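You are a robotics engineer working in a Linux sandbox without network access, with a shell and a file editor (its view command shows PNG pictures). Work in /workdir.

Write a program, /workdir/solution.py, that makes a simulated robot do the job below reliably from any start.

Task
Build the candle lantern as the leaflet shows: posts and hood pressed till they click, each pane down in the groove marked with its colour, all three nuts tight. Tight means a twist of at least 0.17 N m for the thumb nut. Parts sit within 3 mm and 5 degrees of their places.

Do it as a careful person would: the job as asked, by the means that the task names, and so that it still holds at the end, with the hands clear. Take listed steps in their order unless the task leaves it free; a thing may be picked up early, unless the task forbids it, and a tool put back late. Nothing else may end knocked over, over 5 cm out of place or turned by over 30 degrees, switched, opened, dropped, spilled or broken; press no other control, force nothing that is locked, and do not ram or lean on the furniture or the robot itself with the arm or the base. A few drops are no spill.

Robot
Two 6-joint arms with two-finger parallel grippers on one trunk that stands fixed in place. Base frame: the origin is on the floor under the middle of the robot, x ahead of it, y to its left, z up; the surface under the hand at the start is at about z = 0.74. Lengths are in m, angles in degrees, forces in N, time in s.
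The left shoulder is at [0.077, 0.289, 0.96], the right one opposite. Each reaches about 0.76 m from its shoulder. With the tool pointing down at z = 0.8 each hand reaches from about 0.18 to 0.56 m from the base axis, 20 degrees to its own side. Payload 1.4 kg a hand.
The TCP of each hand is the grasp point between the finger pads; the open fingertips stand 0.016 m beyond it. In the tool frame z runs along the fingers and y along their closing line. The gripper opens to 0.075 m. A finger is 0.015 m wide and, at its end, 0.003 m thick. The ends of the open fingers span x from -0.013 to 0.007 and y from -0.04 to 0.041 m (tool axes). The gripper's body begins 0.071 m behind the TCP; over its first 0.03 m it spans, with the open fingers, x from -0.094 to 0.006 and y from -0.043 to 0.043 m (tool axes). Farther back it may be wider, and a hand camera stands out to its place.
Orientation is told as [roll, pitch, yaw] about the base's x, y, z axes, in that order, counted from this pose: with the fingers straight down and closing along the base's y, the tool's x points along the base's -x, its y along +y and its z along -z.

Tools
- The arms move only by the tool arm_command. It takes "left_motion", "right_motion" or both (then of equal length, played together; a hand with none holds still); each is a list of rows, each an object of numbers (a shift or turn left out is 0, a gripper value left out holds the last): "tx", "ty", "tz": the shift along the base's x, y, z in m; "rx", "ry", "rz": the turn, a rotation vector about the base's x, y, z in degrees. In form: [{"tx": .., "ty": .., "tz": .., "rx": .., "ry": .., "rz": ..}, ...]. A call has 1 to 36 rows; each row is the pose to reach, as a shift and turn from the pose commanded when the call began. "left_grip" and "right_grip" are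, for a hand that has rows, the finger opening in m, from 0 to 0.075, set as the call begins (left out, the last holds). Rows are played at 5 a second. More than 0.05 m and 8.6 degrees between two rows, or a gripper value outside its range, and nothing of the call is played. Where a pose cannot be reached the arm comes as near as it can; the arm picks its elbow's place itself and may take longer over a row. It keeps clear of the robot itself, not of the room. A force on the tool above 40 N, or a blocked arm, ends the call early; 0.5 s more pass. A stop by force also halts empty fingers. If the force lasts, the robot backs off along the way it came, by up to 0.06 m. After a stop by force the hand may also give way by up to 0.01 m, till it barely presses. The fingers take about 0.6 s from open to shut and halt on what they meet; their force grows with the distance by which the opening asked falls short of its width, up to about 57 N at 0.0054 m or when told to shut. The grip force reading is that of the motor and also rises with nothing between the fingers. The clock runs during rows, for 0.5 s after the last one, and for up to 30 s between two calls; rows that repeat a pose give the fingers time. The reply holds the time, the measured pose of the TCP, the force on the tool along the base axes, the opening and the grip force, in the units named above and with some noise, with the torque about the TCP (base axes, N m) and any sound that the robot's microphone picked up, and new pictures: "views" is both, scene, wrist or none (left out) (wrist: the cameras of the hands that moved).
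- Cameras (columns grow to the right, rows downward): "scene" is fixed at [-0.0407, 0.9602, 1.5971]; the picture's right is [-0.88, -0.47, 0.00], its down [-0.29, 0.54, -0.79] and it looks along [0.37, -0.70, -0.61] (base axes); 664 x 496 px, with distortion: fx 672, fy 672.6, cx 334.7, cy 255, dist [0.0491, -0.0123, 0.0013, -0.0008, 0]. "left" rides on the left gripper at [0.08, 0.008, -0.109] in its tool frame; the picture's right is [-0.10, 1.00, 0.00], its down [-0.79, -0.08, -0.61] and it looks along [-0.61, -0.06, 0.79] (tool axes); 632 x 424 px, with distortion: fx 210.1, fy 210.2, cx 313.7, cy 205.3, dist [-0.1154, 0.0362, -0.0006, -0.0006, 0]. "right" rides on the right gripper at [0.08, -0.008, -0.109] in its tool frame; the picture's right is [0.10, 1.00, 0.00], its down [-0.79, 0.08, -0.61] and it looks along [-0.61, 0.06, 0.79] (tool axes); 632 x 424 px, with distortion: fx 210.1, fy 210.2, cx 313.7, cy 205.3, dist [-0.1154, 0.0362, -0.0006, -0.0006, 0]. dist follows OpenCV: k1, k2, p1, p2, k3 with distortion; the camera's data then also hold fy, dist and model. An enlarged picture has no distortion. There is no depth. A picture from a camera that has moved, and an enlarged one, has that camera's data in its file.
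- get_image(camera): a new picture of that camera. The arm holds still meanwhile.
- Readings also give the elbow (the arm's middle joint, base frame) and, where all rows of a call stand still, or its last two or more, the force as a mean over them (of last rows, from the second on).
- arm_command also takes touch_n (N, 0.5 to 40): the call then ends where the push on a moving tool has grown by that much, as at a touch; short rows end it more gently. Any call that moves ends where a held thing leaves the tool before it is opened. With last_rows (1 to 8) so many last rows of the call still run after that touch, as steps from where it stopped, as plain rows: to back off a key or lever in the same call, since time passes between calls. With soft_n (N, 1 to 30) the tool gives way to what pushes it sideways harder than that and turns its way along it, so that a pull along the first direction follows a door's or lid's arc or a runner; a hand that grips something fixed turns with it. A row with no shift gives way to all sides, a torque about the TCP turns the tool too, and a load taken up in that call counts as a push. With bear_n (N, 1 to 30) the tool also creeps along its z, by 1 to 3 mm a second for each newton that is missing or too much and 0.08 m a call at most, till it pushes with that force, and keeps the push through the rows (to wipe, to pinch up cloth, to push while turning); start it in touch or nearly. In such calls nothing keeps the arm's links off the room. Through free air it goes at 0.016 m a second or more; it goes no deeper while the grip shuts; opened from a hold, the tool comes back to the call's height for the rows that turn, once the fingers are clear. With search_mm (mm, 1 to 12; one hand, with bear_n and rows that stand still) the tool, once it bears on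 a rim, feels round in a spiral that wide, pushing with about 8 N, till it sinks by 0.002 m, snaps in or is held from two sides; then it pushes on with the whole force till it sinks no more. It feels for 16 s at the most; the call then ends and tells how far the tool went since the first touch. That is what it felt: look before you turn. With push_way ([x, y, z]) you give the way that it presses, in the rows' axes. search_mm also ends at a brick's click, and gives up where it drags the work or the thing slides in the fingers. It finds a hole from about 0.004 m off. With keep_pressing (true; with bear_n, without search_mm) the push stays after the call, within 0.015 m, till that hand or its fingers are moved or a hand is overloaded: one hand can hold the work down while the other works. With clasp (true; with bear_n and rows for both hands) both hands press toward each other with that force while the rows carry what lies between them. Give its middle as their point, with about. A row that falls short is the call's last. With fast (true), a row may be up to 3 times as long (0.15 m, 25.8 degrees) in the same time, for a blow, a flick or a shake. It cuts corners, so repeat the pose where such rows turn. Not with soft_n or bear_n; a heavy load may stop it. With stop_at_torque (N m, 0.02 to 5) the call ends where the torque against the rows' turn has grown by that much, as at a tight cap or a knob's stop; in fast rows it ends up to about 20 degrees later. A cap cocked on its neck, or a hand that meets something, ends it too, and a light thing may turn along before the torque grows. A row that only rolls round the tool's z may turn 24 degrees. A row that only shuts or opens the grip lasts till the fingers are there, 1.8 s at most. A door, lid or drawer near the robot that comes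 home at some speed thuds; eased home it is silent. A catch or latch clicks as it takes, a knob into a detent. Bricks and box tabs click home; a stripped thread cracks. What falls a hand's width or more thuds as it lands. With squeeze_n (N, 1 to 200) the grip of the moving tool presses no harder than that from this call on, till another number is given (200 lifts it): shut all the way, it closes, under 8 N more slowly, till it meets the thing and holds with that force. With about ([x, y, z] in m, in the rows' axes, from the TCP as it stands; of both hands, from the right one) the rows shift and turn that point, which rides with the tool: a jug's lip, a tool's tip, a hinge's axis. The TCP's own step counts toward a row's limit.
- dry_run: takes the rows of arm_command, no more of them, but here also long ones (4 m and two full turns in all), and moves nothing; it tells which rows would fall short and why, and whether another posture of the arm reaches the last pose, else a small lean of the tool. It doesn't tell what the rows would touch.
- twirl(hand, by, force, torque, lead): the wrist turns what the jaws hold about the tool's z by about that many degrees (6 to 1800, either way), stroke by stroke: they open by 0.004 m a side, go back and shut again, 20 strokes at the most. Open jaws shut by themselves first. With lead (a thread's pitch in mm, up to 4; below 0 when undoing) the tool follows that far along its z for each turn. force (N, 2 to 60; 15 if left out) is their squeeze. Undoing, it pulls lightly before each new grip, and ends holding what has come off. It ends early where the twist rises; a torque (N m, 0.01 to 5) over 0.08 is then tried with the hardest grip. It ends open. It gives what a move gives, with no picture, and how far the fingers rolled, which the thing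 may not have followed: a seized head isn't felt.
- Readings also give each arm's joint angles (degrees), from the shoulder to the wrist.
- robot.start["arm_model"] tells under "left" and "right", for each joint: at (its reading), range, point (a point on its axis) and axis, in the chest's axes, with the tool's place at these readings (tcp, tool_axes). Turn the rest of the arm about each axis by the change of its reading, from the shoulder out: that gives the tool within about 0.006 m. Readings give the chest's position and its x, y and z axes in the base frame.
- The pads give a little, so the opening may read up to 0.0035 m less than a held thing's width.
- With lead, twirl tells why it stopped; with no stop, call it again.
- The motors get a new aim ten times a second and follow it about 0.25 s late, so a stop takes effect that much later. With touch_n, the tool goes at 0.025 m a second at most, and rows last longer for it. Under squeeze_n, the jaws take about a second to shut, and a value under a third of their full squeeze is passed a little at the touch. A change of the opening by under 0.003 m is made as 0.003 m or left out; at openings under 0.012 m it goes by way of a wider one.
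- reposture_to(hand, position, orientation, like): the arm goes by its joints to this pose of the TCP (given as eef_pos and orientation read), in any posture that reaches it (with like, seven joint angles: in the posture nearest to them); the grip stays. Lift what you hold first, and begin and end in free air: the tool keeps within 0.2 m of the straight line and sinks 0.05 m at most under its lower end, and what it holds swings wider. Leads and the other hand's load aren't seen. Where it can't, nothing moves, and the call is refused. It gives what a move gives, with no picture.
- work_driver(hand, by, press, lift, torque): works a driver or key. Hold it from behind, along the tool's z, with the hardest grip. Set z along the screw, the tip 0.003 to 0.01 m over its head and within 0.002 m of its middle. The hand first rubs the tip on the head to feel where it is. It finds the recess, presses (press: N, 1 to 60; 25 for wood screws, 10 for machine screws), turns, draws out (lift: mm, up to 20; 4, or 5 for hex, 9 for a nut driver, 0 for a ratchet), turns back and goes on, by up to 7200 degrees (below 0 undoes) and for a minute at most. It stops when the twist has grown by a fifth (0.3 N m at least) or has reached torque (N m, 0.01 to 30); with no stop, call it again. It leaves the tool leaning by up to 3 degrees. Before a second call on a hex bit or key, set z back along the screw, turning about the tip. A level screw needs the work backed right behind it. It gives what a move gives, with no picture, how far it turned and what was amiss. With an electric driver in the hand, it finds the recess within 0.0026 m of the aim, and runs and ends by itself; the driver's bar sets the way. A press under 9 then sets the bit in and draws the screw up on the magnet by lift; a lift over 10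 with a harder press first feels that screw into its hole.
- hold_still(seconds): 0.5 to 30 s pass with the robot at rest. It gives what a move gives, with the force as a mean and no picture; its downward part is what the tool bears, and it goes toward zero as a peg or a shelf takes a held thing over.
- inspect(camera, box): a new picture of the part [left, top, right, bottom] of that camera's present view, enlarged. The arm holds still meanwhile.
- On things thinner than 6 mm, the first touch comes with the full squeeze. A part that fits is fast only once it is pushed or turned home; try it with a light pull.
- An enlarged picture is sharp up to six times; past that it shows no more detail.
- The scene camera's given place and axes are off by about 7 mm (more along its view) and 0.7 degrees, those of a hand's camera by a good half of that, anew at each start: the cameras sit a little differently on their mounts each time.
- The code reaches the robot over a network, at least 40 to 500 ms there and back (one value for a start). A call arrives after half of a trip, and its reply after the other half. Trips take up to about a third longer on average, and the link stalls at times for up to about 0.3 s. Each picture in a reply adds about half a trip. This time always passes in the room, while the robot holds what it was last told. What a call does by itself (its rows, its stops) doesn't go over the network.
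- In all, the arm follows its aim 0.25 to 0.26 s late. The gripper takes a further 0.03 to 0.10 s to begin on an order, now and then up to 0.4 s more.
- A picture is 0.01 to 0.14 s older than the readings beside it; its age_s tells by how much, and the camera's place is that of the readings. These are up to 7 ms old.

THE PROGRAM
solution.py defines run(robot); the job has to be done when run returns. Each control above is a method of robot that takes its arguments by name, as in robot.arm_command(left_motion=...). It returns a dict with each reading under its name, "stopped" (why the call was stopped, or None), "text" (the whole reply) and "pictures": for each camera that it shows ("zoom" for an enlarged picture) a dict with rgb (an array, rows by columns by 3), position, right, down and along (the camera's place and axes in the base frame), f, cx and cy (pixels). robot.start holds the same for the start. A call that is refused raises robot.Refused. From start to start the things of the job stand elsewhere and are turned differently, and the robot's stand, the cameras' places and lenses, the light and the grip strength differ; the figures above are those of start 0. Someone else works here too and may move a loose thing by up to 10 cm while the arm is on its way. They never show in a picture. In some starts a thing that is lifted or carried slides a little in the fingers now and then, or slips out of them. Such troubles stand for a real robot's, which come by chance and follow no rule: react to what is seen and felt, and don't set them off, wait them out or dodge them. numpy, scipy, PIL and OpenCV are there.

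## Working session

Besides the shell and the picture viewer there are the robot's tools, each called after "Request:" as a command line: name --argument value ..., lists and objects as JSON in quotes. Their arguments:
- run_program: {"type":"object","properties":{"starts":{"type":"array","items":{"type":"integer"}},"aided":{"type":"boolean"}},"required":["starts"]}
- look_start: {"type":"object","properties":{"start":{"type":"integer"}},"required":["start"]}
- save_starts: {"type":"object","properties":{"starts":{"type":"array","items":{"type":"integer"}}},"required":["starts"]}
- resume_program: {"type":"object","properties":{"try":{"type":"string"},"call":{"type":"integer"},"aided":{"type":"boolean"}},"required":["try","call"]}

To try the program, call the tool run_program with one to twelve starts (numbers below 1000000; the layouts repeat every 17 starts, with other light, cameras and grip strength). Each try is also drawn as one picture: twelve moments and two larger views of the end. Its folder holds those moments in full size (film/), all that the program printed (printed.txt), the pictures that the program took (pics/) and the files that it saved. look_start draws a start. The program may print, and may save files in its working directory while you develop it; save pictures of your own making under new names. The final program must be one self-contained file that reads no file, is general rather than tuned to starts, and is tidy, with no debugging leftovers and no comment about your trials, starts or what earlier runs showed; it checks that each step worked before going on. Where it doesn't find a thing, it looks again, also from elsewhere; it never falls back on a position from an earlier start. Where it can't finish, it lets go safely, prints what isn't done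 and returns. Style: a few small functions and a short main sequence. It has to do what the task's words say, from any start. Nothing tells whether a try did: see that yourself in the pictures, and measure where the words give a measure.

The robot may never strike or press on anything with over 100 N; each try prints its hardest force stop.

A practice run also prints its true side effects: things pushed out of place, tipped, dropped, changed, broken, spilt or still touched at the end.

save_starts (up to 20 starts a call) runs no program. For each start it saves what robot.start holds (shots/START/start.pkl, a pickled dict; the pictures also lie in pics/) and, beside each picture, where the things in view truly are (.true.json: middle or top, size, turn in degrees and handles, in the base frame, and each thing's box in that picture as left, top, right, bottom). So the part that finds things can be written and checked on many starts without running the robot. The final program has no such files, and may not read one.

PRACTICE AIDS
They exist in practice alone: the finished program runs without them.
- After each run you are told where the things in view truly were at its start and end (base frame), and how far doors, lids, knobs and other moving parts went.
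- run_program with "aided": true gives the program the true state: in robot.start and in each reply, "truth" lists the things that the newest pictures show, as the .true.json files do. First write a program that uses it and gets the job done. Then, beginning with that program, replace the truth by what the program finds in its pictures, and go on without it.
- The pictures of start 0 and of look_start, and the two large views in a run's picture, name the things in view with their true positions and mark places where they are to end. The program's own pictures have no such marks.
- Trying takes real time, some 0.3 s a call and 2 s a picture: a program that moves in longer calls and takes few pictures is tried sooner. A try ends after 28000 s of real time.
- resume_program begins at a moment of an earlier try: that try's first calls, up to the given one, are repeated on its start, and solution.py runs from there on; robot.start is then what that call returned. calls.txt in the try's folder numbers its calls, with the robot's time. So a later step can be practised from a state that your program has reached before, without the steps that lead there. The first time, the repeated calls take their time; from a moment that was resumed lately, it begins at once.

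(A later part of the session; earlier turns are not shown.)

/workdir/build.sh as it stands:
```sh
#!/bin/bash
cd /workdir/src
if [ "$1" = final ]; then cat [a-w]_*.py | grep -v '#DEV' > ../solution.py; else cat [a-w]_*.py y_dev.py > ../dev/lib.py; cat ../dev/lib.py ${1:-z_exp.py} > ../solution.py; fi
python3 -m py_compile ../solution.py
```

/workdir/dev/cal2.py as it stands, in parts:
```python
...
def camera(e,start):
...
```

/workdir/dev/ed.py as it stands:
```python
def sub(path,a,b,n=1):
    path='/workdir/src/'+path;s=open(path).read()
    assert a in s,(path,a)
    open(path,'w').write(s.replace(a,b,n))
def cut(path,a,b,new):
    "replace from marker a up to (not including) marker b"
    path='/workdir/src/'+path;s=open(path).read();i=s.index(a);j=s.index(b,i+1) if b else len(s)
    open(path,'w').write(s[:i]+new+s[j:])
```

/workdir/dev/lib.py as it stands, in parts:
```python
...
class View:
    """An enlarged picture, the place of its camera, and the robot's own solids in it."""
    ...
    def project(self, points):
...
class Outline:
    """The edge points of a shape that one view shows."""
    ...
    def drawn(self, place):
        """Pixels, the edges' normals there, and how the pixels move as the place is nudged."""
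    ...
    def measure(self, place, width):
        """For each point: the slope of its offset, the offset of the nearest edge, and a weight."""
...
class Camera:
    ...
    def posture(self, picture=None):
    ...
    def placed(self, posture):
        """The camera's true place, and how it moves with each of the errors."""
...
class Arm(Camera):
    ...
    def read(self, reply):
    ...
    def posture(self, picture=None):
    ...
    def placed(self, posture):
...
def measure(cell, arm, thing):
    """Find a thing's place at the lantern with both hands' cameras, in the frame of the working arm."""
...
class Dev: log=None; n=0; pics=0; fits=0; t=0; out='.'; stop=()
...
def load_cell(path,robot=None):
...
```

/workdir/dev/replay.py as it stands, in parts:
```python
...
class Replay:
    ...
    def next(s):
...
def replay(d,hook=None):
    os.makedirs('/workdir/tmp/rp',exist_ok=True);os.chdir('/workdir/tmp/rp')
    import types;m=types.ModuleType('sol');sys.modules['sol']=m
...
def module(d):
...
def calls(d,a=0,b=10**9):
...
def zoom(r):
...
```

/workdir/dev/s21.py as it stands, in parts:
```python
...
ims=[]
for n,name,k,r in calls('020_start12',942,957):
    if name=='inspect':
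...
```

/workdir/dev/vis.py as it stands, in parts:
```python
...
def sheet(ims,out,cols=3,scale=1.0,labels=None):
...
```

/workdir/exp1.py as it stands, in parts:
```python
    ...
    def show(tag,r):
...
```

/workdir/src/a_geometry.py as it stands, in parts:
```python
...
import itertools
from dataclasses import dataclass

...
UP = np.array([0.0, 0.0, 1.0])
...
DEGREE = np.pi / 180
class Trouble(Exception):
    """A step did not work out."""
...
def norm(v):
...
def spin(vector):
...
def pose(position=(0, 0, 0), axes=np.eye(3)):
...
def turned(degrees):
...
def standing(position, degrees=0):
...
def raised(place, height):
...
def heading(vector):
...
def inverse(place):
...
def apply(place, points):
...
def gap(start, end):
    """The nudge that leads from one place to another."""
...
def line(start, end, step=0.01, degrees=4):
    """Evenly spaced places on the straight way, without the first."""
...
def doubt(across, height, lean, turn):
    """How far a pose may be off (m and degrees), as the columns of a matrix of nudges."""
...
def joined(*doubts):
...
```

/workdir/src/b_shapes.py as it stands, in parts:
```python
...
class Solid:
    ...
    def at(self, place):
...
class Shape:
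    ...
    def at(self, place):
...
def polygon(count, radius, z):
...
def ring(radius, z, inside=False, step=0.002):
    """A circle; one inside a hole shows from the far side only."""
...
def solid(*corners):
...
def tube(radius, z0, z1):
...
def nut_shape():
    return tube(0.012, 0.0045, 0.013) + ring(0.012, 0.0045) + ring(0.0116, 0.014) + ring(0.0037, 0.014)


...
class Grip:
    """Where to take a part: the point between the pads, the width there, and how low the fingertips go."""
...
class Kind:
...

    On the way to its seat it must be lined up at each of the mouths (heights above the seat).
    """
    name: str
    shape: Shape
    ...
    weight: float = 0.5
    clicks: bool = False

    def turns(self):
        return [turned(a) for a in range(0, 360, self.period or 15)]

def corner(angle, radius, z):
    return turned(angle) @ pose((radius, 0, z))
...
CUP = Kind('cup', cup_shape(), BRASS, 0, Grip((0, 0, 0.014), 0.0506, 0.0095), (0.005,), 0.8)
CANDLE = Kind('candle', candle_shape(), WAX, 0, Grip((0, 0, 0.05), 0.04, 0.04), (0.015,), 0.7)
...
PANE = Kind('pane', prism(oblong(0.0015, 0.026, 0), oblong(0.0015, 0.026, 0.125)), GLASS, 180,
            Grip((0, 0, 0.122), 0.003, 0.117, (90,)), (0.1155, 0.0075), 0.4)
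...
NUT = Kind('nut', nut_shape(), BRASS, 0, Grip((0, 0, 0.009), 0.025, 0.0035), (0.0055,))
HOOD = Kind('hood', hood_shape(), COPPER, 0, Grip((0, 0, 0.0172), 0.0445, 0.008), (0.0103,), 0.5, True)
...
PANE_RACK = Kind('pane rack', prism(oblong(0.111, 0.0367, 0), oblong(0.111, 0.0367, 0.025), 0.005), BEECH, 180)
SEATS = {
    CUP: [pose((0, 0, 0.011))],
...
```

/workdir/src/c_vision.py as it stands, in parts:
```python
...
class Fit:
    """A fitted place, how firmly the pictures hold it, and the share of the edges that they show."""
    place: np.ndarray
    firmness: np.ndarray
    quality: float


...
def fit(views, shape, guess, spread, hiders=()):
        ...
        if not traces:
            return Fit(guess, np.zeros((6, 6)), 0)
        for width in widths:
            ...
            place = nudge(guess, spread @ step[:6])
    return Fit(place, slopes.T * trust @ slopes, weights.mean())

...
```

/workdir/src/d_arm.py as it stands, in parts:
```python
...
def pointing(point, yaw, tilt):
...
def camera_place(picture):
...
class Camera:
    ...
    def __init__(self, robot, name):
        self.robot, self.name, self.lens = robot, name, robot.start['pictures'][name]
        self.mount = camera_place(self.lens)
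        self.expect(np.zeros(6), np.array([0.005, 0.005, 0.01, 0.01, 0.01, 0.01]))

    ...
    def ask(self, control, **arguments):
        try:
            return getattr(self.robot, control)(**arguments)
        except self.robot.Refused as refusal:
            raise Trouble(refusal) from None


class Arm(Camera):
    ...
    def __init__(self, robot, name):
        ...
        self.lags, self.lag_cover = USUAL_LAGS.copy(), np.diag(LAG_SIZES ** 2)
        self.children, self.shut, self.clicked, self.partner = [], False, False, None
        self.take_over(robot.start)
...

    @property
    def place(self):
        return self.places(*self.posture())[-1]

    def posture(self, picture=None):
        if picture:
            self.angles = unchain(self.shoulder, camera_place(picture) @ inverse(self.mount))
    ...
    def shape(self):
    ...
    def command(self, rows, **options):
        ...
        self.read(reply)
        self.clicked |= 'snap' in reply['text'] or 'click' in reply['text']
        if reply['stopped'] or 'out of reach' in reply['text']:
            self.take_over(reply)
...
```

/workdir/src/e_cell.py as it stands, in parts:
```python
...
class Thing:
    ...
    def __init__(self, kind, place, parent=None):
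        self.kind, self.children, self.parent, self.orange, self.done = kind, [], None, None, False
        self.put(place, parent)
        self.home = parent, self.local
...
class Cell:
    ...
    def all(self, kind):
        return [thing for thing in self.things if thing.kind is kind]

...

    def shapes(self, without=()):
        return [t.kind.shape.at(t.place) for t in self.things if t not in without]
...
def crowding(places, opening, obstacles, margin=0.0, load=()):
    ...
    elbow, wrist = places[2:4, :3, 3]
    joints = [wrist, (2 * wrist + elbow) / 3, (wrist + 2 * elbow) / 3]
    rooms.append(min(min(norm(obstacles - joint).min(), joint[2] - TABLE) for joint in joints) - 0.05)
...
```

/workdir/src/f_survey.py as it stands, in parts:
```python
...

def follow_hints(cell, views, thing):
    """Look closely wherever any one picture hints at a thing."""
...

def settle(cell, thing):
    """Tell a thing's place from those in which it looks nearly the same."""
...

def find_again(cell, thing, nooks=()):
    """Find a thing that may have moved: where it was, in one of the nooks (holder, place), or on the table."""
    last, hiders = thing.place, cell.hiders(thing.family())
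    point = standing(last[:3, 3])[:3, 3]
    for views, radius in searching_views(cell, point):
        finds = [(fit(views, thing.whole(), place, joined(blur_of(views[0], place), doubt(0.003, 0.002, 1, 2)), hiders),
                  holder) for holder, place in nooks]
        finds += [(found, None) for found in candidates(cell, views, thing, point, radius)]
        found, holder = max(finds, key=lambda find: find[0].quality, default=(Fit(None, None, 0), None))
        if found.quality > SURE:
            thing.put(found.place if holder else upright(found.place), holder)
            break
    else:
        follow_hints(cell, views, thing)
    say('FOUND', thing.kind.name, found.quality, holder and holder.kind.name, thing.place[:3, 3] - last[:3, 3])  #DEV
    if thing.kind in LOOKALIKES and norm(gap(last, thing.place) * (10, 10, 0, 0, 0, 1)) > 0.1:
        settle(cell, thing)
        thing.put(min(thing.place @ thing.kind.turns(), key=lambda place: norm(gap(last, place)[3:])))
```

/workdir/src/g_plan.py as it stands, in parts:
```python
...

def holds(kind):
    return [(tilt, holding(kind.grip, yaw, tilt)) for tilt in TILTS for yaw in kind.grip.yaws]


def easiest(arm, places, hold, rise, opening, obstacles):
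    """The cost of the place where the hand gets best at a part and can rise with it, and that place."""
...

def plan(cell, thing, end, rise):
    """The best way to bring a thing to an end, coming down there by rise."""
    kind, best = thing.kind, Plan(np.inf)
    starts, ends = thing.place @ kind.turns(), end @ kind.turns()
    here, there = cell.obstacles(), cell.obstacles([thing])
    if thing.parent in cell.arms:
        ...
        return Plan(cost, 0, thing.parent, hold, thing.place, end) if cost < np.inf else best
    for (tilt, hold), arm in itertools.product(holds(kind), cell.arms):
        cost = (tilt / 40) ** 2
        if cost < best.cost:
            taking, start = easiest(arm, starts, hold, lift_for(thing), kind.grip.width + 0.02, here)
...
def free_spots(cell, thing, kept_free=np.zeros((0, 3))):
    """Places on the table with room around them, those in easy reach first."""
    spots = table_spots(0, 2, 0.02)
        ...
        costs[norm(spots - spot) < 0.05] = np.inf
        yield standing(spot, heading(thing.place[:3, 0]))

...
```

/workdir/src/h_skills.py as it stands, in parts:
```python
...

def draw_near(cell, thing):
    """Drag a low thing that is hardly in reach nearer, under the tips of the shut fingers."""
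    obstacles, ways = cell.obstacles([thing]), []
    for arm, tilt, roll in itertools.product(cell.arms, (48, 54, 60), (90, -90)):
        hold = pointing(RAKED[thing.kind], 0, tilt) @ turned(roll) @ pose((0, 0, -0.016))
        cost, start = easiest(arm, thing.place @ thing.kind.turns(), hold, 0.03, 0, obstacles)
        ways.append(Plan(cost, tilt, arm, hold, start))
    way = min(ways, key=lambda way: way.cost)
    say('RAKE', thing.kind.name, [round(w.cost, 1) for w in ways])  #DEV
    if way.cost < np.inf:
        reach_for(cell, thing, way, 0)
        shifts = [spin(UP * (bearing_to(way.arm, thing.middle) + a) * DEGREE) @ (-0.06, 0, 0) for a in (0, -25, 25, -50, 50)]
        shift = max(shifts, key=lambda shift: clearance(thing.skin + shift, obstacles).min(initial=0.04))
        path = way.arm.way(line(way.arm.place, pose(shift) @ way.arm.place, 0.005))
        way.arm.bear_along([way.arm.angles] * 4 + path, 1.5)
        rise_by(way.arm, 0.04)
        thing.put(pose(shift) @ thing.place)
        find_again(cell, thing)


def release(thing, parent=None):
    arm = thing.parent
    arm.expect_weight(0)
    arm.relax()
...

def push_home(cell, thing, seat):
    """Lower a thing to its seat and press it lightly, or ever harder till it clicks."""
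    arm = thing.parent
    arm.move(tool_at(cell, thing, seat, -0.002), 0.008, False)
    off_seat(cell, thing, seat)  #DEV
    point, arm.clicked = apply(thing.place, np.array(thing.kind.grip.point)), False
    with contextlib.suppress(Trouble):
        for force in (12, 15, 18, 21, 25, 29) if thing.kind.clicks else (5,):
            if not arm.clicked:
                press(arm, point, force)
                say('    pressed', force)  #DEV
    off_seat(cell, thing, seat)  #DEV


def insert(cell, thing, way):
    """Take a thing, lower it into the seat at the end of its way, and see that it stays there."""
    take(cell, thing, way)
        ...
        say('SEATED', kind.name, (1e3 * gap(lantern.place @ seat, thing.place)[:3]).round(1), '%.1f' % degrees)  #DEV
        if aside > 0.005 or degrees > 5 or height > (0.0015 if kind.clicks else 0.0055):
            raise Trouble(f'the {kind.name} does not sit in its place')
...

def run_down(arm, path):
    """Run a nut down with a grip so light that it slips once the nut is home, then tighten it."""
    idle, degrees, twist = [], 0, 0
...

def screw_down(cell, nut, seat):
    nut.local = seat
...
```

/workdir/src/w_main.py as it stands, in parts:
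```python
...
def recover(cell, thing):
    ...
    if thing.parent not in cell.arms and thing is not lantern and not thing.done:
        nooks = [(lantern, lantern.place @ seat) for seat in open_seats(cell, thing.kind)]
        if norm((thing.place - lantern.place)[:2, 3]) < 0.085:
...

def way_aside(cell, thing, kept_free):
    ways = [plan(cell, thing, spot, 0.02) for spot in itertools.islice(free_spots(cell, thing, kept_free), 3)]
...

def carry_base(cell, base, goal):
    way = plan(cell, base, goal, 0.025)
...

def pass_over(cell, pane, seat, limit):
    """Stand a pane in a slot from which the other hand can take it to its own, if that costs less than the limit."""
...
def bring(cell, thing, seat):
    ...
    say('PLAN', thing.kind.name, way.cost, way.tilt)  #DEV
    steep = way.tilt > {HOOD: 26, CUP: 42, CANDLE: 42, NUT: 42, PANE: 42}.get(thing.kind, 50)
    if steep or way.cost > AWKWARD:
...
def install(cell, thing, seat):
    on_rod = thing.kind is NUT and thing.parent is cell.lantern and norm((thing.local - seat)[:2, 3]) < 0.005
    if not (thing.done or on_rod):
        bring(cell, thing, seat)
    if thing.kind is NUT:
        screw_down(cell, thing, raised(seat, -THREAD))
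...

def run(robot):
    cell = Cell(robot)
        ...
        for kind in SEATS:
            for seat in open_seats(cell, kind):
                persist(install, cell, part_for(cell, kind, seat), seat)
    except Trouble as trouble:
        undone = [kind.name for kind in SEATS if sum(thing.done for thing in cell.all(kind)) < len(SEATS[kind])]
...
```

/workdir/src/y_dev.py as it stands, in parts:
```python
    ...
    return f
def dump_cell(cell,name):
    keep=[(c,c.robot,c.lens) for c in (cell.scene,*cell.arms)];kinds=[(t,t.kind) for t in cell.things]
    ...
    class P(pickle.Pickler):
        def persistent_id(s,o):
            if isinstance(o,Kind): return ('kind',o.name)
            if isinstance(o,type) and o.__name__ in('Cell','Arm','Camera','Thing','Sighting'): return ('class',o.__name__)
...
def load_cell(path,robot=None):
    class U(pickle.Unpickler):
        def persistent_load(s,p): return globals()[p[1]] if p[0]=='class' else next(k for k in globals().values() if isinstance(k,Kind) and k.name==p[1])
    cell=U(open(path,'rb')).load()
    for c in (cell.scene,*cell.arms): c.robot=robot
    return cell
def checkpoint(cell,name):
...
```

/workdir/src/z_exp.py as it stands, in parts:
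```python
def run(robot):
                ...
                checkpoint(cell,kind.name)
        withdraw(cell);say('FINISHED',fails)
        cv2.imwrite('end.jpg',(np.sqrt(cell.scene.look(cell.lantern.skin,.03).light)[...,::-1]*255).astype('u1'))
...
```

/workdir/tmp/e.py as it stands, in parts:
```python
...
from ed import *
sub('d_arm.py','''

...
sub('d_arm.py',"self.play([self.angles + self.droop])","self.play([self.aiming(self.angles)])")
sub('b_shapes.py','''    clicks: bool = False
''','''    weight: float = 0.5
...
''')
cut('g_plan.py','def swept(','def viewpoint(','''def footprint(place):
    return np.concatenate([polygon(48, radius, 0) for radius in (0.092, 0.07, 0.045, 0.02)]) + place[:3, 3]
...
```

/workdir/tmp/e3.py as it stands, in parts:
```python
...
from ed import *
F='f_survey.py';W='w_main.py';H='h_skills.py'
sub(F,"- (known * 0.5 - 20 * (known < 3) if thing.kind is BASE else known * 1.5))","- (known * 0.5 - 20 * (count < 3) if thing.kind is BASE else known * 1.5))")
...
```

```bash
cd /workdir; rm -rf tmp/src_bak3; cp -r src tmp/src_bak3; cd dev; cat > e1.py <<'EOF'
from ed import *
sub('a_geometry.py','from dataclasses import dataclass','from dataclasses import dataclass, replace')
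# ---- shapes
sub('b_shapes.py',"""    return tube(0.012, 0.0045, 0.013) + ring(0.012, 0.0045) + ring(0.0116, 0.014) + ring(0.0037, 0.014)
""","""    hub = ring(0.0075, 0) + ring(0.0035, 0) + solid(polygon(16, 0.0075, 0), polygon(16, 0.0075, 0.0045))
    hub.edges[:, 2] = -UP
    return tube(0.012, 0.0045, 0.013) + ring(0.012, 0.0045) + ring(0.0116, 0.014) + ring(0.0037, 0.014) + hub
""")
sub('b_shapes.py',"""    On the way to its seat it must be lined up at each of the mouths (heights above the seat).
""","""    On the way to its seat it must be lined up at each of the mouths (heights above the seat).
    A part that has fallen over is a sort of its own, with a turn that brings it nearer to upright.
""")
sub('b_shapes.py',"""    clicks: bool = False
""","""    clicks: bool = False
    righting: np.ndarray = None
""")
sub('b_shapes.py',"""def corner(angle""",'''def resting(kind, degrees):
    """The place of a part that touches the table tipped by so much, with its grip above the origin."""
    place = pose(axes=spin((0, degrees * DEGREE, 0))) @ pose(-np.array(kind.grip.point))
    return raised(place, -apply(place, kind.shape.edges[:, 0])[:, 2].min())


def fallen(kind, degrees):
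    place = resting(kind, degrees)
    height = apply(place, np.array(kind.grip.point))[2]
    return replace(kind, shape=kind.shape.at(place), period=360 * (degrees < 180),
                   grip=Grip((0, 0, height), kind.grip.width, max(height - 0.007, 0.002), (0, 180)),
                   righting=resting(kind, max(degrees - 82, 0)) @ inverse(place))


def corner(angle''')
sub('b_shapes.py',"""SEATS = {""","""RESTS = {kind: [kind] + [fallen(kind, degrees) for degrees in tips]
         for kind, tips in {CUP: (90, 180), NUT: (90, 180), CANDLE: (90,), HOOD: (74, 119)}.items()}
SEATS = {""")
# ---- vision
sub('c_vision.py','''    """A fitted place, how firmly the pictures hold it, and the share of the edges that they show."""
    place: np.ndarray
    firmness: np.ndarray
    quality: float
''','''    """A fitted place, how firmly the pictures hold it, and the share of so many edge points that they show."""
    place: np.ndarray = None
    firmness: np.ndarray = None
    quality: float = 0
    count: int = 0
''')
sub('c_vision.py','return Fit(guess, np.zeros((6, 6)), 0)','return Fit(guess, np.zeros((6, 6)))')
sub('c_vision.py','weights.mean())','weights.mean(), len(weights))')
# ---- sounds
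sub('d_arm.py',"""        self.mount = camera_place(self.lens)
""","""        self.mount, self.clicks = camera_place(self.lens), 0
""")
sub('d_arm.py',"""            return getattr(self.robot, control)(**arguments)
        except self.robot.Refused as refusal:
            raise Trouble(refusal) from None
""","""            reply = getattr(self.robot, control)(**arguments)
        except self.robot.Refused as refusal:
            raise Trouble(refusal) from None
        sounds = reply['text'].partition('heard:')[2].partition('\\n')[0]
        self.clicks += sounds.count('snap') + sounds.count('click') - sounds.count('pop')
        return reply
""")
sub('d_arm.py',"self.children, self.shut, self.clicked, self.partner = [], False, False, None","self.children, self.shut, self.partner = [], False, None")
sub('d_arm.py',"        self.clicked |= 'snap' in reply['text'] or 'click' in reply['text']\n","")
# ---- cell
sub('e_cell.py',"""        self.kind, self.children, self.parent, self.orange, self.done = kind, [], None, None, False
""","""        self.kind = self.part = kind
        self.children, self.parent, self.done = [], None, False
        self.orange, self.screwed, self.idle_twists = None, 0, []
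""")
sub('e_cell.py',"if thing.kind is kind]","if thing.part is kind]")
sub('e_cell.py',"""    def shapes(self, without""",'''    @property
    def clicks(self):
        """How many more joints were heard to snap in than to pop out."""
        return sum(camera.clicks for camera in (self.scene, *self.arms))

    def shapes(self, without''')
sub('e_cell.py',"joints = [wrist, (2 * wrist + elbow) / 3, (wrist + 2 * elbow) / 3]","joints = np.linspace(wrist, elbow, 6)[:4]")
# ---- survey
cut('f_survey.py','def follow_hints','def settle','''def resting_places(cell, views, thing, point=0, radius=2):
    """Fits of a thing on the table, with the kind that it then is, for each way in which it may rest."""
    last, finds = thing.kind, []
    for kind in RESTS.get(thing.part, [thing.part]):
        thing.kind = kind
        finds += [(found, kind) for found in candidates(cell, views, thing, point, radius)]
    thing.kind = last
    return sorted(finds, key=lambda find: -find[0].quality)


def confirm(cell, thing, hint, kind):
    """Whether near pictures bear out a hint of a thing.  If so, they tell its place and how it rests."""
    trial = Thing(kind, upright(hint.place), None)
    thing.kind, last = kind, (thing.place, thing.parent)
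    thing.put(upright(hint.place))
    views = list(itertools.islice(close_views(cell, thing), 2))
    finds = resting_places(cell, views, thing, thing.place[:3, 3], 0.025) if views else []
    found, kind = max(finds, key=lambda find: (find[0].quality - 0.25) * find[0].count, default=(Fit(), kind))
    say('CONFIRM', thing.part.name, [(RESTS.get(thing.part, [k]).index(k), round(f.quality, 2), f.count) for f, k in finds[:6]])  #DEV
    if found.quality > SURE:
        thing.kind = kind
        thing.put(upright(found.place))
        return True
    thing.kind = thing.part
    thing.put(*last)
    return False


def follow_hints(cell, views, thing):
    """Look closely wherever any one picture hints at a thing."""
    hints = [find for view in views for find in resting_places(cell, [view], thing)]
    tried = []
    for hint, kind in sorted(hints, key=lambda find: -find[0].quality):
        if len(tried) < 5 and all(norm(hint.place[:3, 3] - point) > 0.02 for point in tried):
            if confirm(cell, thing, hint, kind):
                return thing
            tried.append(hint.place[:3, 3])
    raise Trouble(f'the {thing.kind.name} is not to be found')


''')
sub('f_survey.py',"    trial = Thing(kind, upright(hint.place), None)\n","")
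cut('f_survey.py','def find_again',None,'''def find_again(cell, thing, nooks=()):
    """Find a thing that may have moved or fallen: in one of the nooks (holder, place), or on the table."""
    thing.kind, last, hiders = thing.part, thing.place, cell.hiders(thing.family())
    point = standing(last[:3, 3])[:3, 3]
    for views, radius in searching_views(cell, point):
        finds = [(fit(views, thing.whole(), place, joined(blur_of(views[0], place), doubt(0.003, 0.002, 1, 2)), hiders),
                  thing.kind, holder) for holder, place in nooks]
        finds += [(*find, None) for find in resting_places(cell, views, thing, point, radius)]
        found, kind, holder = max(finds, key=lambda find: find[0].quality, default=(Fit(), None, None))
        if found.quality > SURE and (holder or thing.part not in RESTS):
            thing.put(found.place if holder else upright(found.place), holder)
            break
        if found.quality > SURE and confirm(cell, thing, found, kind):
            break
    else:
        follow_hints(cell, views, thing)
    say('FOUND', thing.kind.name, RESTS.get(thing.part, [thing.kind]).index(thing.kind), found.quality, holder and holder.kind.name, thing.place[:3, 3] - last[:3, 3])  #DEV
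    if thing.kind in LOOKALIKES and norm(gap(last, thing.place) * (10, 10, 0, 0, 0, 1)) > 0.1:
        settle(cell, thing)
        thing.put(min(thing.place @ thing.kind.turns(), key=lambda place: norm(gap(last, place)[3:])))


''')
# ---- plan
sub('g_plan.py','''def holds(kind):
    return [(tilt, holding(kind.grip, yaw, tilt)) for tilt in TILTS for yaw in kind.grip.yaws]


''','')
sub('g_plan.py','''def plan(cell, thing, end, rise):
    """The best way to bring a thing to an end, coming down there by rise."""
    kind, best = thing.kind, Plan(np.inf)
    starts, ends = thing.place @ kind.turns(), end @ kind.turns()
''','''def plan(cell, thing, end, rise, righting=False):
    """The best way to bring a thing to an end, coming down there by rise; also to right it on the way."""
    kind, best = thing.kind, Plan(np.inf)
    starts, ends, tilts = thing.place @ kind.turns(), end @ kind.turns(), TILTS
    if righting:
        ends, tilts = [end @ turned(angle) @ kind.righting for angle in range(0, 360, 15)], (48, -34)
''')
sub('g_plan.py','''    for (tilt, hold), arm in itertools.product(holds(kind), cell.arms):
        cost = (tilt / 40) ** 2
''','''    for tilt, yaw, arm in itertools.product(tilts, kind.grip.yaws, cell.arms):
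        cost, hold = (tilt / 40) ** 2, holding(kind.grip, yaw, tilt)
''')
sub('g_plan.py','''those in easy reach first."""''','''those in easy reach first.  They face the nearer shoulder."""''')
sub('g_plan.py',"yield standing(spot, heading(thing.place[:3, 0]))","yield standing(spot, bearing_to(cell.arms[int(spot[1] < 0)], spot) + 180)")
# ---- skills
cut('h_skills.py','def draw_near','def release','''def draw_near(cell, thing):
    """Drag a low thing that is hardly in reach nearer, under the tips of the shut fingers."""
    obstacles, ways = cell.obstacles([thing]), []
    for arm, angle in itertools.product(cell.arms, (0, -25, 25, -50, 50)):
        shift = spin(UP * (bearing_to(arm, thing.middle) + angle) * DEGREE) @ (-0.055, 0, 0)
        swept = np.concatenate([obstacles - share * shift for share in (0, 0.6, 1.2)])
        detour = (angle / 30) ** 2 + 150 * (0.03 - clearance(thing.skin + shift, obstacles).min(initial=0.03))
        for tilt, roll in itertools.product((48, 54, 60), (90, -90)):
            hold = pointing(RAKED[thing.part], 0, tilt) @ turned(roll) @ pose((0, 0, -0.016))
            cost, start = easiest(arm, thing.place @ thing.kind.turns(), hold, 0.04, 0, swept)
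            ways.append((Plan(cost + detour, tilt, arm, hold, start), shift))
    way, shift = min(ways, key=lambda option: option[0].cost)
    say('RAKE', thing.kind.name, way.cost, way.tilt, way.arm.name, shift, sorted(round(float(w.cost), 1) for w, _ in ways)[:8])  #DEV
    if way.cost < np.inf:
        reach_for(cell, thing, way, 0)
        path = way.arm.way(line(way.arm.place, pose(shift) @ way.arm.place, 0.005))
        way.arm.bear_along([way.arm.angles] * 4 + path, 1.5)
        rise_by(way.arm, 0.04)
        thing.put(pose(shift) @ thing.place)
        find_again(cell, thing)


''')
cut('h_skills.py','def push_home','def insert','''def push_home(cell, thing, seat):
    """Lower a thing to its seat and press it lightly, or ever harder till it clicks.  Returns whether it did."""
    arm, clicks = thing.parent, cell.clicks
    arm.move(tool_at(cell, thing, seat, -0.002), 0.008, False)
    off_seat(cell, thing, seat)  #DEV
    point = apply(thing.place, np.array(thing.kind.grip.point))
    with contextlib.suppress(Trouble):
        for force in (12, 15, 18, 21, 25, 29) if thing.kind.clicks else (5,):
            if cell.clicks <= clicks:
                press(arm, point, force)
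                say('    pressed', force)  #DEV
    off_seat(cell, thing, seat)  #DEV
    return thing.kind.clicks and cell.clicks > clicks


''')
sub('h_skills.py','''    push_home(cell, thing, seat)
    thing.done = kind.clicks and arm.clicked
''','''    thing.done = push_home(cell, thing, seat)
''')
sub('h_skills.py','(0.0015 if kind.clicks','(0.0005 if kind.clicks')
cut('h_skills.py','def run_down','def screw_down','''def run_down(arm, nut, path):
    """Run a nut down with a grip so light that it slips once the nut is home, then tighten it."""
    twist = 0
    for _ in range(500 // len(path)):
        arm.glide(path[nearest(arm, path)::-1])
        if norm((arm.place - arm.places(path[0])[-1])[:3, 3]) > 0.0015:
            arm.reach(arm.places(path[0])[-1], 0.0012)
        nearly = nut.screwed > 1700
        if twist < SNUG and not nut.done:
            pinch(arm, NUT, 8)
            try:
                nut.idle_twists.append(turn(arm, path[:-4] if nearly else path, 0 if nearly else 1))
            except Trouble:
                nearly = True
            nut.screwed += 8 * nearest(arm, path)
        if nearly or twist >= SNUG:
            twist = tighten(arm, path, np.median(nut.idle_twists or [0.05]))
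        let_nut_go(arm)
        if twist > TIGHT:
            say('TIGHT after', nut.screwed, 'twist %.2f' % twist)  #DEV
            return
    raise Trouble('the nut does not get tight')


''')
sub('h_skills.py','run_down(arm, path)\n    rise_by','run_down(arm, nut, path)\n    rise_by')
# ---- main
sub('w_main.py','open_seats(cell, thing.kind)]','open_seats(cell, thing.part)]')
cut('w_main.py','def way_aside','def carry_base','''def way_aside(cell, thing, kept_free=np.zeros((0, 3)), righting=False):
    spots = itertools.islice(free_spots(cell, thing, kept_free), 3)
    ways = [plan(cell, thing, spot, 0.02, righting) for spot in spots]
    say('ASIDE', thing.kind.name, righting, [(round(float(w.cost), 2), w.tilt) for w in ways])  #DEV
    return min(ways, key=lambda way: way.cost, default=Plan(np.inf))


def move_aside(cell, thing, kept_free=np.zeros((0, 3))):
    """Put a loose thing down at a free spot in easy reach."""
    way = way_aside(cell, thing, kept_free)
    if way.cost > AWKWARD and thing.part in RAKED and not (thing.parent or thing.kind.period):
        draw_near(cell, thing)
        way = way_aside(cell, thing, kept_free)
    transfer(cell, thing, way)


def set_upright(cell, thing):
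    """Right a fallen thing, a quarter turn at a time.  Where no hand can do that, lay it aside first."""
    for _ in range(6):
        if thing.kind is thing.part:
            return
        way = way_aside(cell, thing, righting=True)
        if way.cost < AWKWARD:
            transfer(cell, thing, way)
        else:
            move_aside(cell, thing)
        find_again(cell, thing)
    raise Trouble(f'the {thing.kind.name} does not stand up')


''')
sub('w_main.py','''def pass_over''','''def next_seat(cell, kind):
    """The seat to fill next.  Of the slots the hardest goes first, while others are left to pass a pane over."""
    seats = open_seats(cell, kind)
    if kind is PANE:
        return max(seats, key=lambda seat: plan_to(cell, part_for(cell, kind, seat), seat).cost)
    return seats[0]


def pass_over''')
sub('w_main.py','{HOOD: 26,','{HOOD: 34,')
sub('w_main.py','''    if not (thing.done or on_rod):
''','''    if not (thing.done or on_rod):
        set_upright(cell, thing)
''')
sub('w_main.py','''def run(robot):''','''def build(cell, kind):
    """Install all parts of a kind.  The first nuts are tried again, as the later ones may have slackened them."""
    steps = []
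    for _ in SEATS[kind]:
        seat = next_seat(cell, kind)
        steps.append((part_for(cell, kind, seat), seat))
        persist(install, cell, *steps[-1])
    for step in steps[:-1] if kind is NUT else ():
        persist(install, cell, *step)


def run(robot):''')
sub('w_main.py','''            for seat in open_seats(cell, kind):
                persist(install, cell, part_for(cell, kind, seat), seat)
''','''            build(cell, kind)
''')
# ---- dev
sub('y_dev.py',"if isinstance(o,Kind): return ('kind',o.name)","if isinstance(o,Kind): return ('kind',o.name,max([r.index(o) for r in RESTS.values() if o in r],default=0))",2)
sub('y_dev.py',"next(k for k in globals().values() if isinstance(k,Kind) and k.name==p[1])","kind_of(*p[1:])",2)
sub('y_dev.py',"def dump_cell","def kind_of(name,n=0):\n    k=next(k for k in globals().values() if isinstance(k,Kind) and k.name==name)\n    return RESTS[k][n] if n else k\ndef dump_cell")
sub('y_dev.py',"    for c in (cell.scene,*cell.arms): c.robot=robot\n","    for c in (cell.scene,*cell.arms): c.robot=robot;c.__dict__.setdefault('clicks',0)\n    for t in cell.things:\n        for k,v in dict(part=t.kind,screwed=2200*t.done,idle_twists=[]).items(): t.__dict__.setdefault(k,v)\n")
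cut('z_exp.py',"            for seat in open_seats(cell, kind):","        withdraw(cell);say('FINISHED'","""            steps=[]
            while open_seats(cell, kind):
                seat=next_seat(cell,kind);thing=part_for(cell, kind, seat);steps.append((thing,seat))
                try: persist(install, cell, thing, seat)
                except Trouble:
                    say('GAVE UP',kind.name);print('GAVE UP',kind.name);withdraw(cell);thing.done=True;fails+=1;steps.pop()
                    thing.kind=thing.part;thing.put(cell.lantern.place@seat,cell.lantern)
                    if fails>1 or any(a.children for a in cell.arms): raise
                checkpoint(cell,kind.name)
            for step in steps[:-1] if kind is NUT else (): say('AGAIN');persist(install,cell,*step)
""")
sub('z_exp.py',"say('FINISHED',fails)","say('FINISHED',fails,'clicks',cell.clicks)")
EOF
python3 e1.py && cd .. && ./build.sh && cd dev && cat > s23.py <<'EOF'
from replay import *
n=0
for r in ('020_start7','020_start5'):
  for i,name,k,x in calls(r):
    if name!='arm_command' and 'heard' in x.get('text',''): print(r,i,name,[l for l in x['text'].split('\n') if 'heard' in l])
    if name=='inspect' and not n: n=1;print(x.keys(),x['text'][:600])
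EOF
python3 s23.py
```

```text
dict_keys(['stopped', 'text', '2.04 times; it has an f, cx and cy of its own', 'pictures']) 2.04 times; it has an f, cx and cy of its own
```

```bash
cd /workdir; python3 - <<'EOF'
import sys;sys.path.insert(0,'dev')
from ed import *
sub('h_skills.py','nearly = nut.screwed > 1700','nearly = nut.done or nut.screwed > 1700')
EOF
for s in 7 14; do grep -B22 "TIGHT" runs/020_start$s/log.txt | grep -E "turn |TIGHT" | sed -E 's/.*turn ([0-9]+) \[[^,]*,[^,]*, ([^]]*)\].* ([^ ]+) ?\]$/\1:\2(\3)/' | tr '\n' ' ' | sed 's/\[c[0-9]* [0-9]*s cpu[0-9]*\]/\n/g'; echo; done
cd dev; cat > s24.py <<'EOF'
from replay import *
import vis
m=module(None);np=m.np
m.Dev.out='/workdir/tmp'
d='020_start12'
m,c=at(d,'mh0947',m)
nut=[t for t in c.all(m.NUT) if not t.done and abs(t.place[1,3]-.1)<.02][0]
arm=c.arms[0]
views={}
for n,name,k,r in calls(d,940,976):
    if name=='inspect' and k['camera']=='left' and n in(945,947,953,955,943):
        arm.aim=arm.angles;v=m.View(zoom(r),arm);v.posture=(v.posture[0],np.zeros(6));v.place=arm.placed(v.posture)[0];views[n]=v
for ns in ([945],[947],[953],[943],[945,953],[945,943],[947,953]):
    t0=m.time.time();f=m.resting_places(c,[views[n] for n in ns],nut,nut.place[:3,3],.03)
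    print(ns,[(m.RESTS[m.NUT].index(k),round(x.quality,2),x.count,round((x.quality-.25)*x.count),(x.place[:2,3]*1e3).round().tolist()) for x,k in f[:4]],round(m.time.time()-t0,1))
EOF
cd ..; ./build.sh; cd dev; python3 s24.py
```

```text
24:0.02(-0.3) 1:0.02(-0.3) 1:0.1(-0.5) 1:0.05(-0.4) 24:0.08(-0.5) 1:0.14(-1.) 1:0.19(-1.1) 1:0.23(-1.4) 1:0.23(-1.5) 1:0.29(-2.2) 1:0.36(-2.1) 
 TIGHT after 2280 twist 0.27 16:0.09(-0.6) 1:0.06(-0.6) 1:0.1(-0.9) 1:0.07(-0.6) 16:0.05(-0.6) 1:0.13(-0.8) 1:0.15(-1.1) 1:0.2(-1.1) 1:0.3(-1.9) 1:0.25(-1.6) 1:0.37(-1.9) 1:0.42(-2.4) 
 TIGHT after 2184 twist 0.32 24:0.08(-0.3) 1:0.04(-0.5) 1:0.06(-0.3) 1:0.02(-0.1) 24:0.04(-0.3) 1:0.09(-0.1) 1:0.08(-0.1) 1:0.02(-0.2) 24:0.1(-0.6) 1:0.15(-0.8) 1:0.17(-0.9) 1:0.24(-1.4) 1:0.35(-1.7) 1:0.33(-1.9) 
 TIGHT after 2280 twist 0.28 
24:0.04(-0.4) 1:0.03(-0.6) 1:0.03(-0.3) 1:0.03(-0.3) 24:0.06(-0.7) 1:0.15(-1.3) 1:0.18(-1.4) 1:0.27(-1.7) 1:0.27(-2.2) 1:0.4(-2.1) 
 TIGHT after 2280 twist 0.29 1:0.07(-0.5) 24:0.05(-0.4) 1:0.07(-0.3) 1:0.05(-0.2) 1:0.04(-0.4) 24:0.08(-0.7) 1:0.16(-0.8) 1:0.18(-1.2) 1:0.21(-1.6) 1:0.24(-1.9) 1:0.25(-1.8) 1:0.32(-1.8) 1:0.34(-1.8) 
 TIGHT after 2280 twist 0.29 29:0.03(-0.1) 25:0.06(-0.4) 1:0.02(-0.1) 1:0.03(-0.3) 1:0.08(-0.4) 25:0.13(-0.8) 1:0.15(-0.9) 1:0.18(-1.2) 1:0.19(-1.4) 1:0.26(-1.7) 1:0.29(-1.8) 1:0.38(-2.3) 
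 TIGHT after 2176 twist 0.30 
[945] [(0, np.float64(0.7), 80, 36, [592.0, 105.0]), (2, np.float64(0.68), 102, 44, [594.0, 104.0]), (1, np.float64(0.6), 79, 28, [590.0, 107.0])] 0.4
[947] [(2, np.float64(0.36), 102, 12, [594.0, 100.0]), (1, np.float64(0.28), 79, 2, [592.0, 102.0]), (0, np.float64(0.26), 78, 1, [593.0, 101.0])] 0.5
[953] [(1, np.float64(0.79), 50, 27, [584.0, 68.0]), (2, np.float64(0.71), 95, 44, [594.0, 102.0]), (0, np.float64(0.62), 80, 30, [590.0, 103.0]), (1, np.float64(0.46), 79, 16, [578.0, 107.0])] 0.5
[943] [(2, np.float64(0.7), 95, 43, [593.0, 99.0]), (0, np.float64(0.61), 80, 29, [589.0, 100.0]), (1, np.float64(0.49), 79, 19, [576.0, 103.0]), (1, np.float64(0.43), 101, 18, [586.0, 100.0])] 0.5
[945, 953] [(2, np.float64(0.62), 197, 73, [595.0, 103.0]), (0, np.float64(0.57), 160, 52, [594.0, 103.0]), (1, np.float64(0.45), 158, 31, [593.0, 103.0])] 0.6
[945, 943] [(0, np.float64(0.47), 160, 36, [593.0, 105.0]), (2, np.float64(0.47), 197, 42, [595.0, 104.0]), (1, np.float64(0.41), 158, 25, [590.0, 107.0])] 0.6
[947, 953] [(2, np.float64(0.4), 197, 30, [593.0, 101.0]), (1, np.float64(0.33), 159, 13, [592.0, 102.0]), (0, np.float64(0.33), 158, 13, [592.0, 102.0])] 0.7
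```

```bash
cd /workdir/dev; cat >> s24.py <<'EOF'
ims=[]
for n in (947,953):
    v=views[n];f=m.resting_places(c,[v],nut,nut.place[:3,3],.015)
    for x,k in sorted(f,key=lambda e:m.RESTS[m.NUT].index(e[1]))[:3]:
        u=v.project(x.place[:3,3]+(0,0,.007));s=3.2 if n==947 else 8
        M=np.array([[s,0,210-s*u[0]],[0,s,210-s*u[1]]]);im=cv2.warpAffine((v.light**.4*255).astype('u1'),M,(420,420),flags=cv2.INTER_CUBIC)
        o=m.Outline(v,k.shape,x.place)
        for p,w in zip(o.drawn(x.place)[0],o.measure(x.place,1)[2]): cv2.circle(im,tuple((M@np.r_[p,1]).round().astype(int).tolist()),2,(0,255,0) if w>.3 else (255,0,0),-1)
        ims.append(im[::-1,::-1])
vis.sheet(ims,'a.png',3,1)
EOF
python3 s24.py >/dev/null
```

```text
(no output)
```

View /workdir/tmp/a.png

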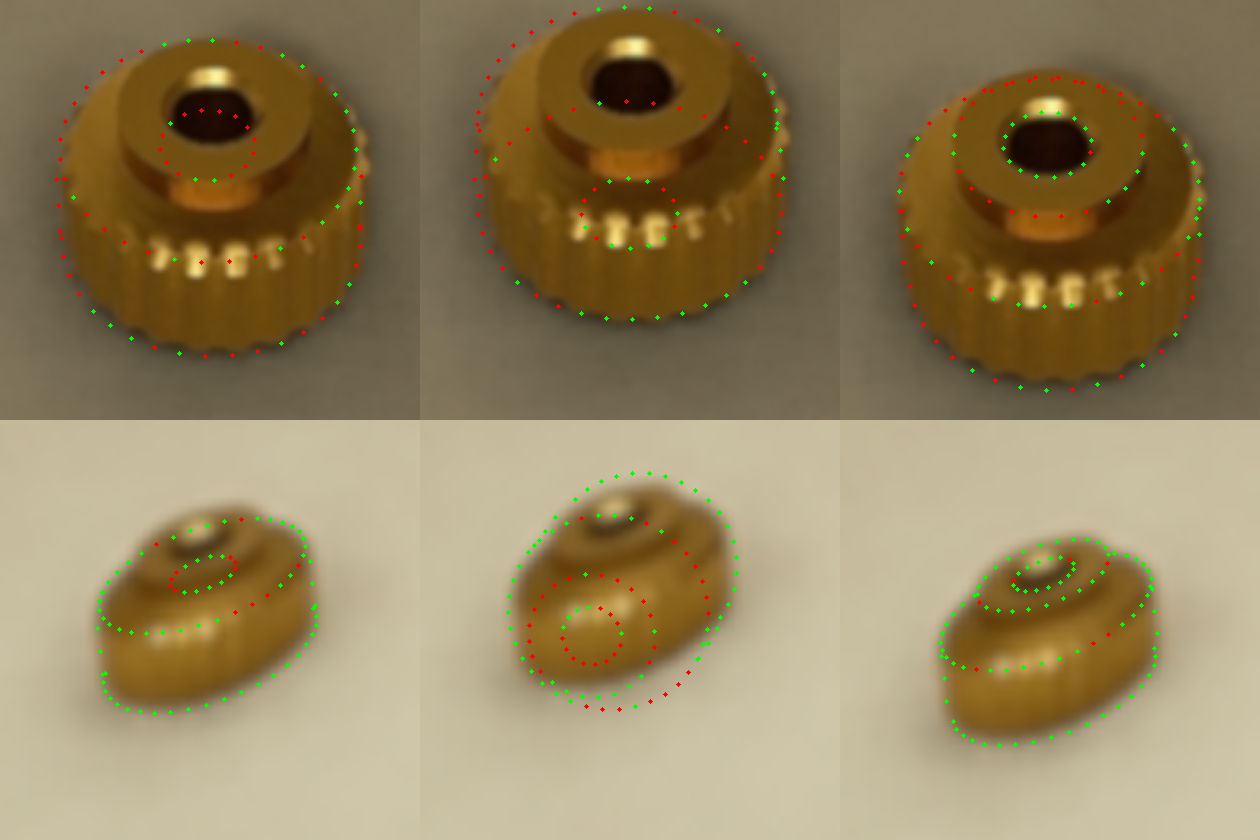

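```bash
cd /workdir/dev; cat > s25.py <<'EOF'
from replay import *
import re,glob
m=module(None);np=m.np
m.Dev.out='/workdir/tmp';m.fit=m._fit
out=[]
for s in (20,5,14,15,16,17,18,4,8,27,12,7):
    d=f'020_start{s}';want={}
    for l in open(f'/workdir/runs/{d}/log.txt'):
        g=re.match(r'\[c(\d+) .*reach_for (nut|cup|hood|candle) (\w+) q=([\d.]+) at \[([^]]*)\]',l)
        if g and float(g[4])>.3:
            p=np.array(g[5].split(),float)
            if p[2]<.745: want[int(g[1])]=(g[2],g[3],p,float(g[4]))
    c=m.load_cell(sorted(glob.glob(f'/workdir/runs/{d}/ck*.cell'))[0]);c.things=[]
    for n,name,k,r in calls(d):
        if n in want:
            kn,an,p,q=want[n];arm=[a for a in c.arms if a.name==an][0];kind=m.kind_of(kn)
            v=m.View(zoom(r),arm);v.posture=(v.posture[0],np.zeros(6));v.place=arm.placed(v.posture)[0]
            t=m.Thing(kind,m.standing(p));f=m.resting_places(c,[v],t,p,.015)
            best=[max([(x.quality,x.count) for x,k in f if k is kk],default=(0,0)) for kk in m.RESTS[kind]]
            out.append((kn,s,n,q,best))
for o in sorted(out): print(o[0],o[1],o[2],o[3],' '.join('%.2f/%d'%b for b in o[4]),'| ev',[round((q-.25)*n) for q,n in o[4]], 'WRONG' if np.argmax([(q-.25)*n for q,n in o[4]]) else '')
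EOF
python3 s25.py > ../tmp/o.txt; grep -c . ../tmp/o.txt; grep WRONG ../tmp/o.txt; for k in nut cup hood candle; do grep "^$k" ../tmp/o.txt | awk 'NR%4==0' | head -12; done
```

```text
111
nut 5 94 0.54 0.55/78 0.17/95 0.26/100 | ev [23, -8, 1] 
nut 5 978 0.57 0.57/79 0.39/79 0.34/102 | ev [25, 11, 9] 
nut 7 871 0.49 0.49/79 0.19/100 0.20/95 | ev [19, -6, -5] 
nut 8 110 0.71 0.71/79 0.38/79 0.41/100 | ev [36, 10, 16] 
nut 12 99 0.68 0.68/79 0.23/94 0.35/102 | ev [34, -2, 11] 
nut 12 980 0.6 0.62/79 0.26/79 0.30/101 | ev [29, 1, 5] 
nut 14 967 0.57 0.57/79 0.26/97 0.27/101 | ev [25, 1, 2] 
nut 15 1059 0.49 0.49/79 0.20/94 0.25/101 | ev [19, -5, 0] 
nut 16 853 0.58 0.58/79 0.19/95 0.31/101 | ev [26, -6, 6] 
nut 17 134 0.65 0.65/79 0.25/96 0.31/102 | ev [31, 0, 6] 
nut 18 100 0.55 0.55/79 0.19/89 0.30/102 | ev [23, -5, 5] 
nut 18 1017 0.58 0.58/78 0.20/94 0.30/101 | ev [26, -5, 5] 
cup 4 178 0.53 0.54/268 0.19/270 0.52/144 | ev [77, -16, 39] 
cup 7 103 0.55 0.55/267 0.17/160 0.55/128 | ev [81, -13, 38] 
cup 14 124 0.58 0.58/259 0.28/136 0.49/156 | ev [87, 3, 37] 
cup 17 164 0.52 0.53/269 0.12/159 0.50/136 | ev [74, -21, 34] 
cup 27 155 0.55 0.55/269 0.18/155 0.50/143 | ev [81, -10, 35] 
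hood 8 1178 0.55 0.56/109 0.18/93 0.14/115 | ev [34, -6, -13] 
hood 14 1071 0.64 0.64/97 0.25/91 0.20/113 | ev [38, 0, -5] 
hood 18 1152 0.64 0.66/92 0.30/99 0.24/113 | ev [38, 5, -1] 
hood 27 1251 0.64 0.64/100 0.18/85 0.13/112 | ev [39, -6, -13] 
candle 5 206 0.61 0.61/135 0.35/128 | ev [48, 13] 
candle 12 176 0.66 0.54/135 0.36/128 | ev [39, 14] 
candle 16 167 0.72 0.70/134 0.41/128 | ev [60, 21] 
candle 20 159 0.72 0.68/134 0.40/128 | ev [57, 19] 
```

```bash
cd /workdir/dev; cat > s26.py <<'EOF'
exec(open('s24.py').read().split('for ns in')[0])
m.fit=m._fit
for con in (.08,.06,.045):
    for k in m.RESTS[m.NUT]: k.shape.contrast=con
    for ns in ([945],[947],[953]):
        f=m.resting_places(c,[views[n] for n in ns],nut,nut.place[:3,3],.015)
        junk=[m.fit([views[ns[0]]],m.NUT.shape,m.pose((dx,dy,0))@nut.place,m.doubt(.005,.002,.3,7)).quality for dx,dy in((.03,0),(-.03,0),(0,.03),(0,-.03))]
        print(con,ns,[(m.RESTS[m.NUT].index(k),round(float(x.quality),2),round((x.quality-.25)*x.count)) for x,k in f[:3]],np.round(junk,2))
EOF
python3 s26.py
```

```text
0.08 [945] [(0, 0.7, 36), (2, 0.68, 44), (1, 0.6, 28)] [0.69 0.38 0.7  0.7 ]
0.08 [947] [(2, 0.36, 12), (1, 0.28, 2), (0, 0.26, 1)] [0.2  0.22 0.22 0.32]
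0.08 [953] [(2, 0.71, 44), (0, 0.62, 30), (1, 0.44, 20)] [0.58 0.6  0.26 0.62]
0.06 [945] [(0, 0.75, 40), (2, 0.73, 49), (1, 0.64, 31)] [0.73 0.42 0.75 0.74]
0.06 [947] [(2, 0.44, 19), (0, 0.35, 8), (1, 0.29, 3)] [0.21 0.32 0.31 0.39]
0.06 [953] [(2, 0.77, 49), (0, 0.67, 34), (1, 0.49, 25)] [0.64 0.64 0.31 0.66]
0.045 [945] [(0, 0.77, 42), (2, 0.77, 53), (1, 0.67, 33)] [0.76 0.46 0.78 0.77]
0.045 [947] [(2, 0.51, 27), (0, 0.41, 13), (1, 0.36, 8)] [0.23 0.38 0.32 0.47]
0.045 [953] [(2, 0.81, 53), (0, 0.71, 37), (1, 0.53, 28)] [0.64 0.67 0.35 0.67]
```

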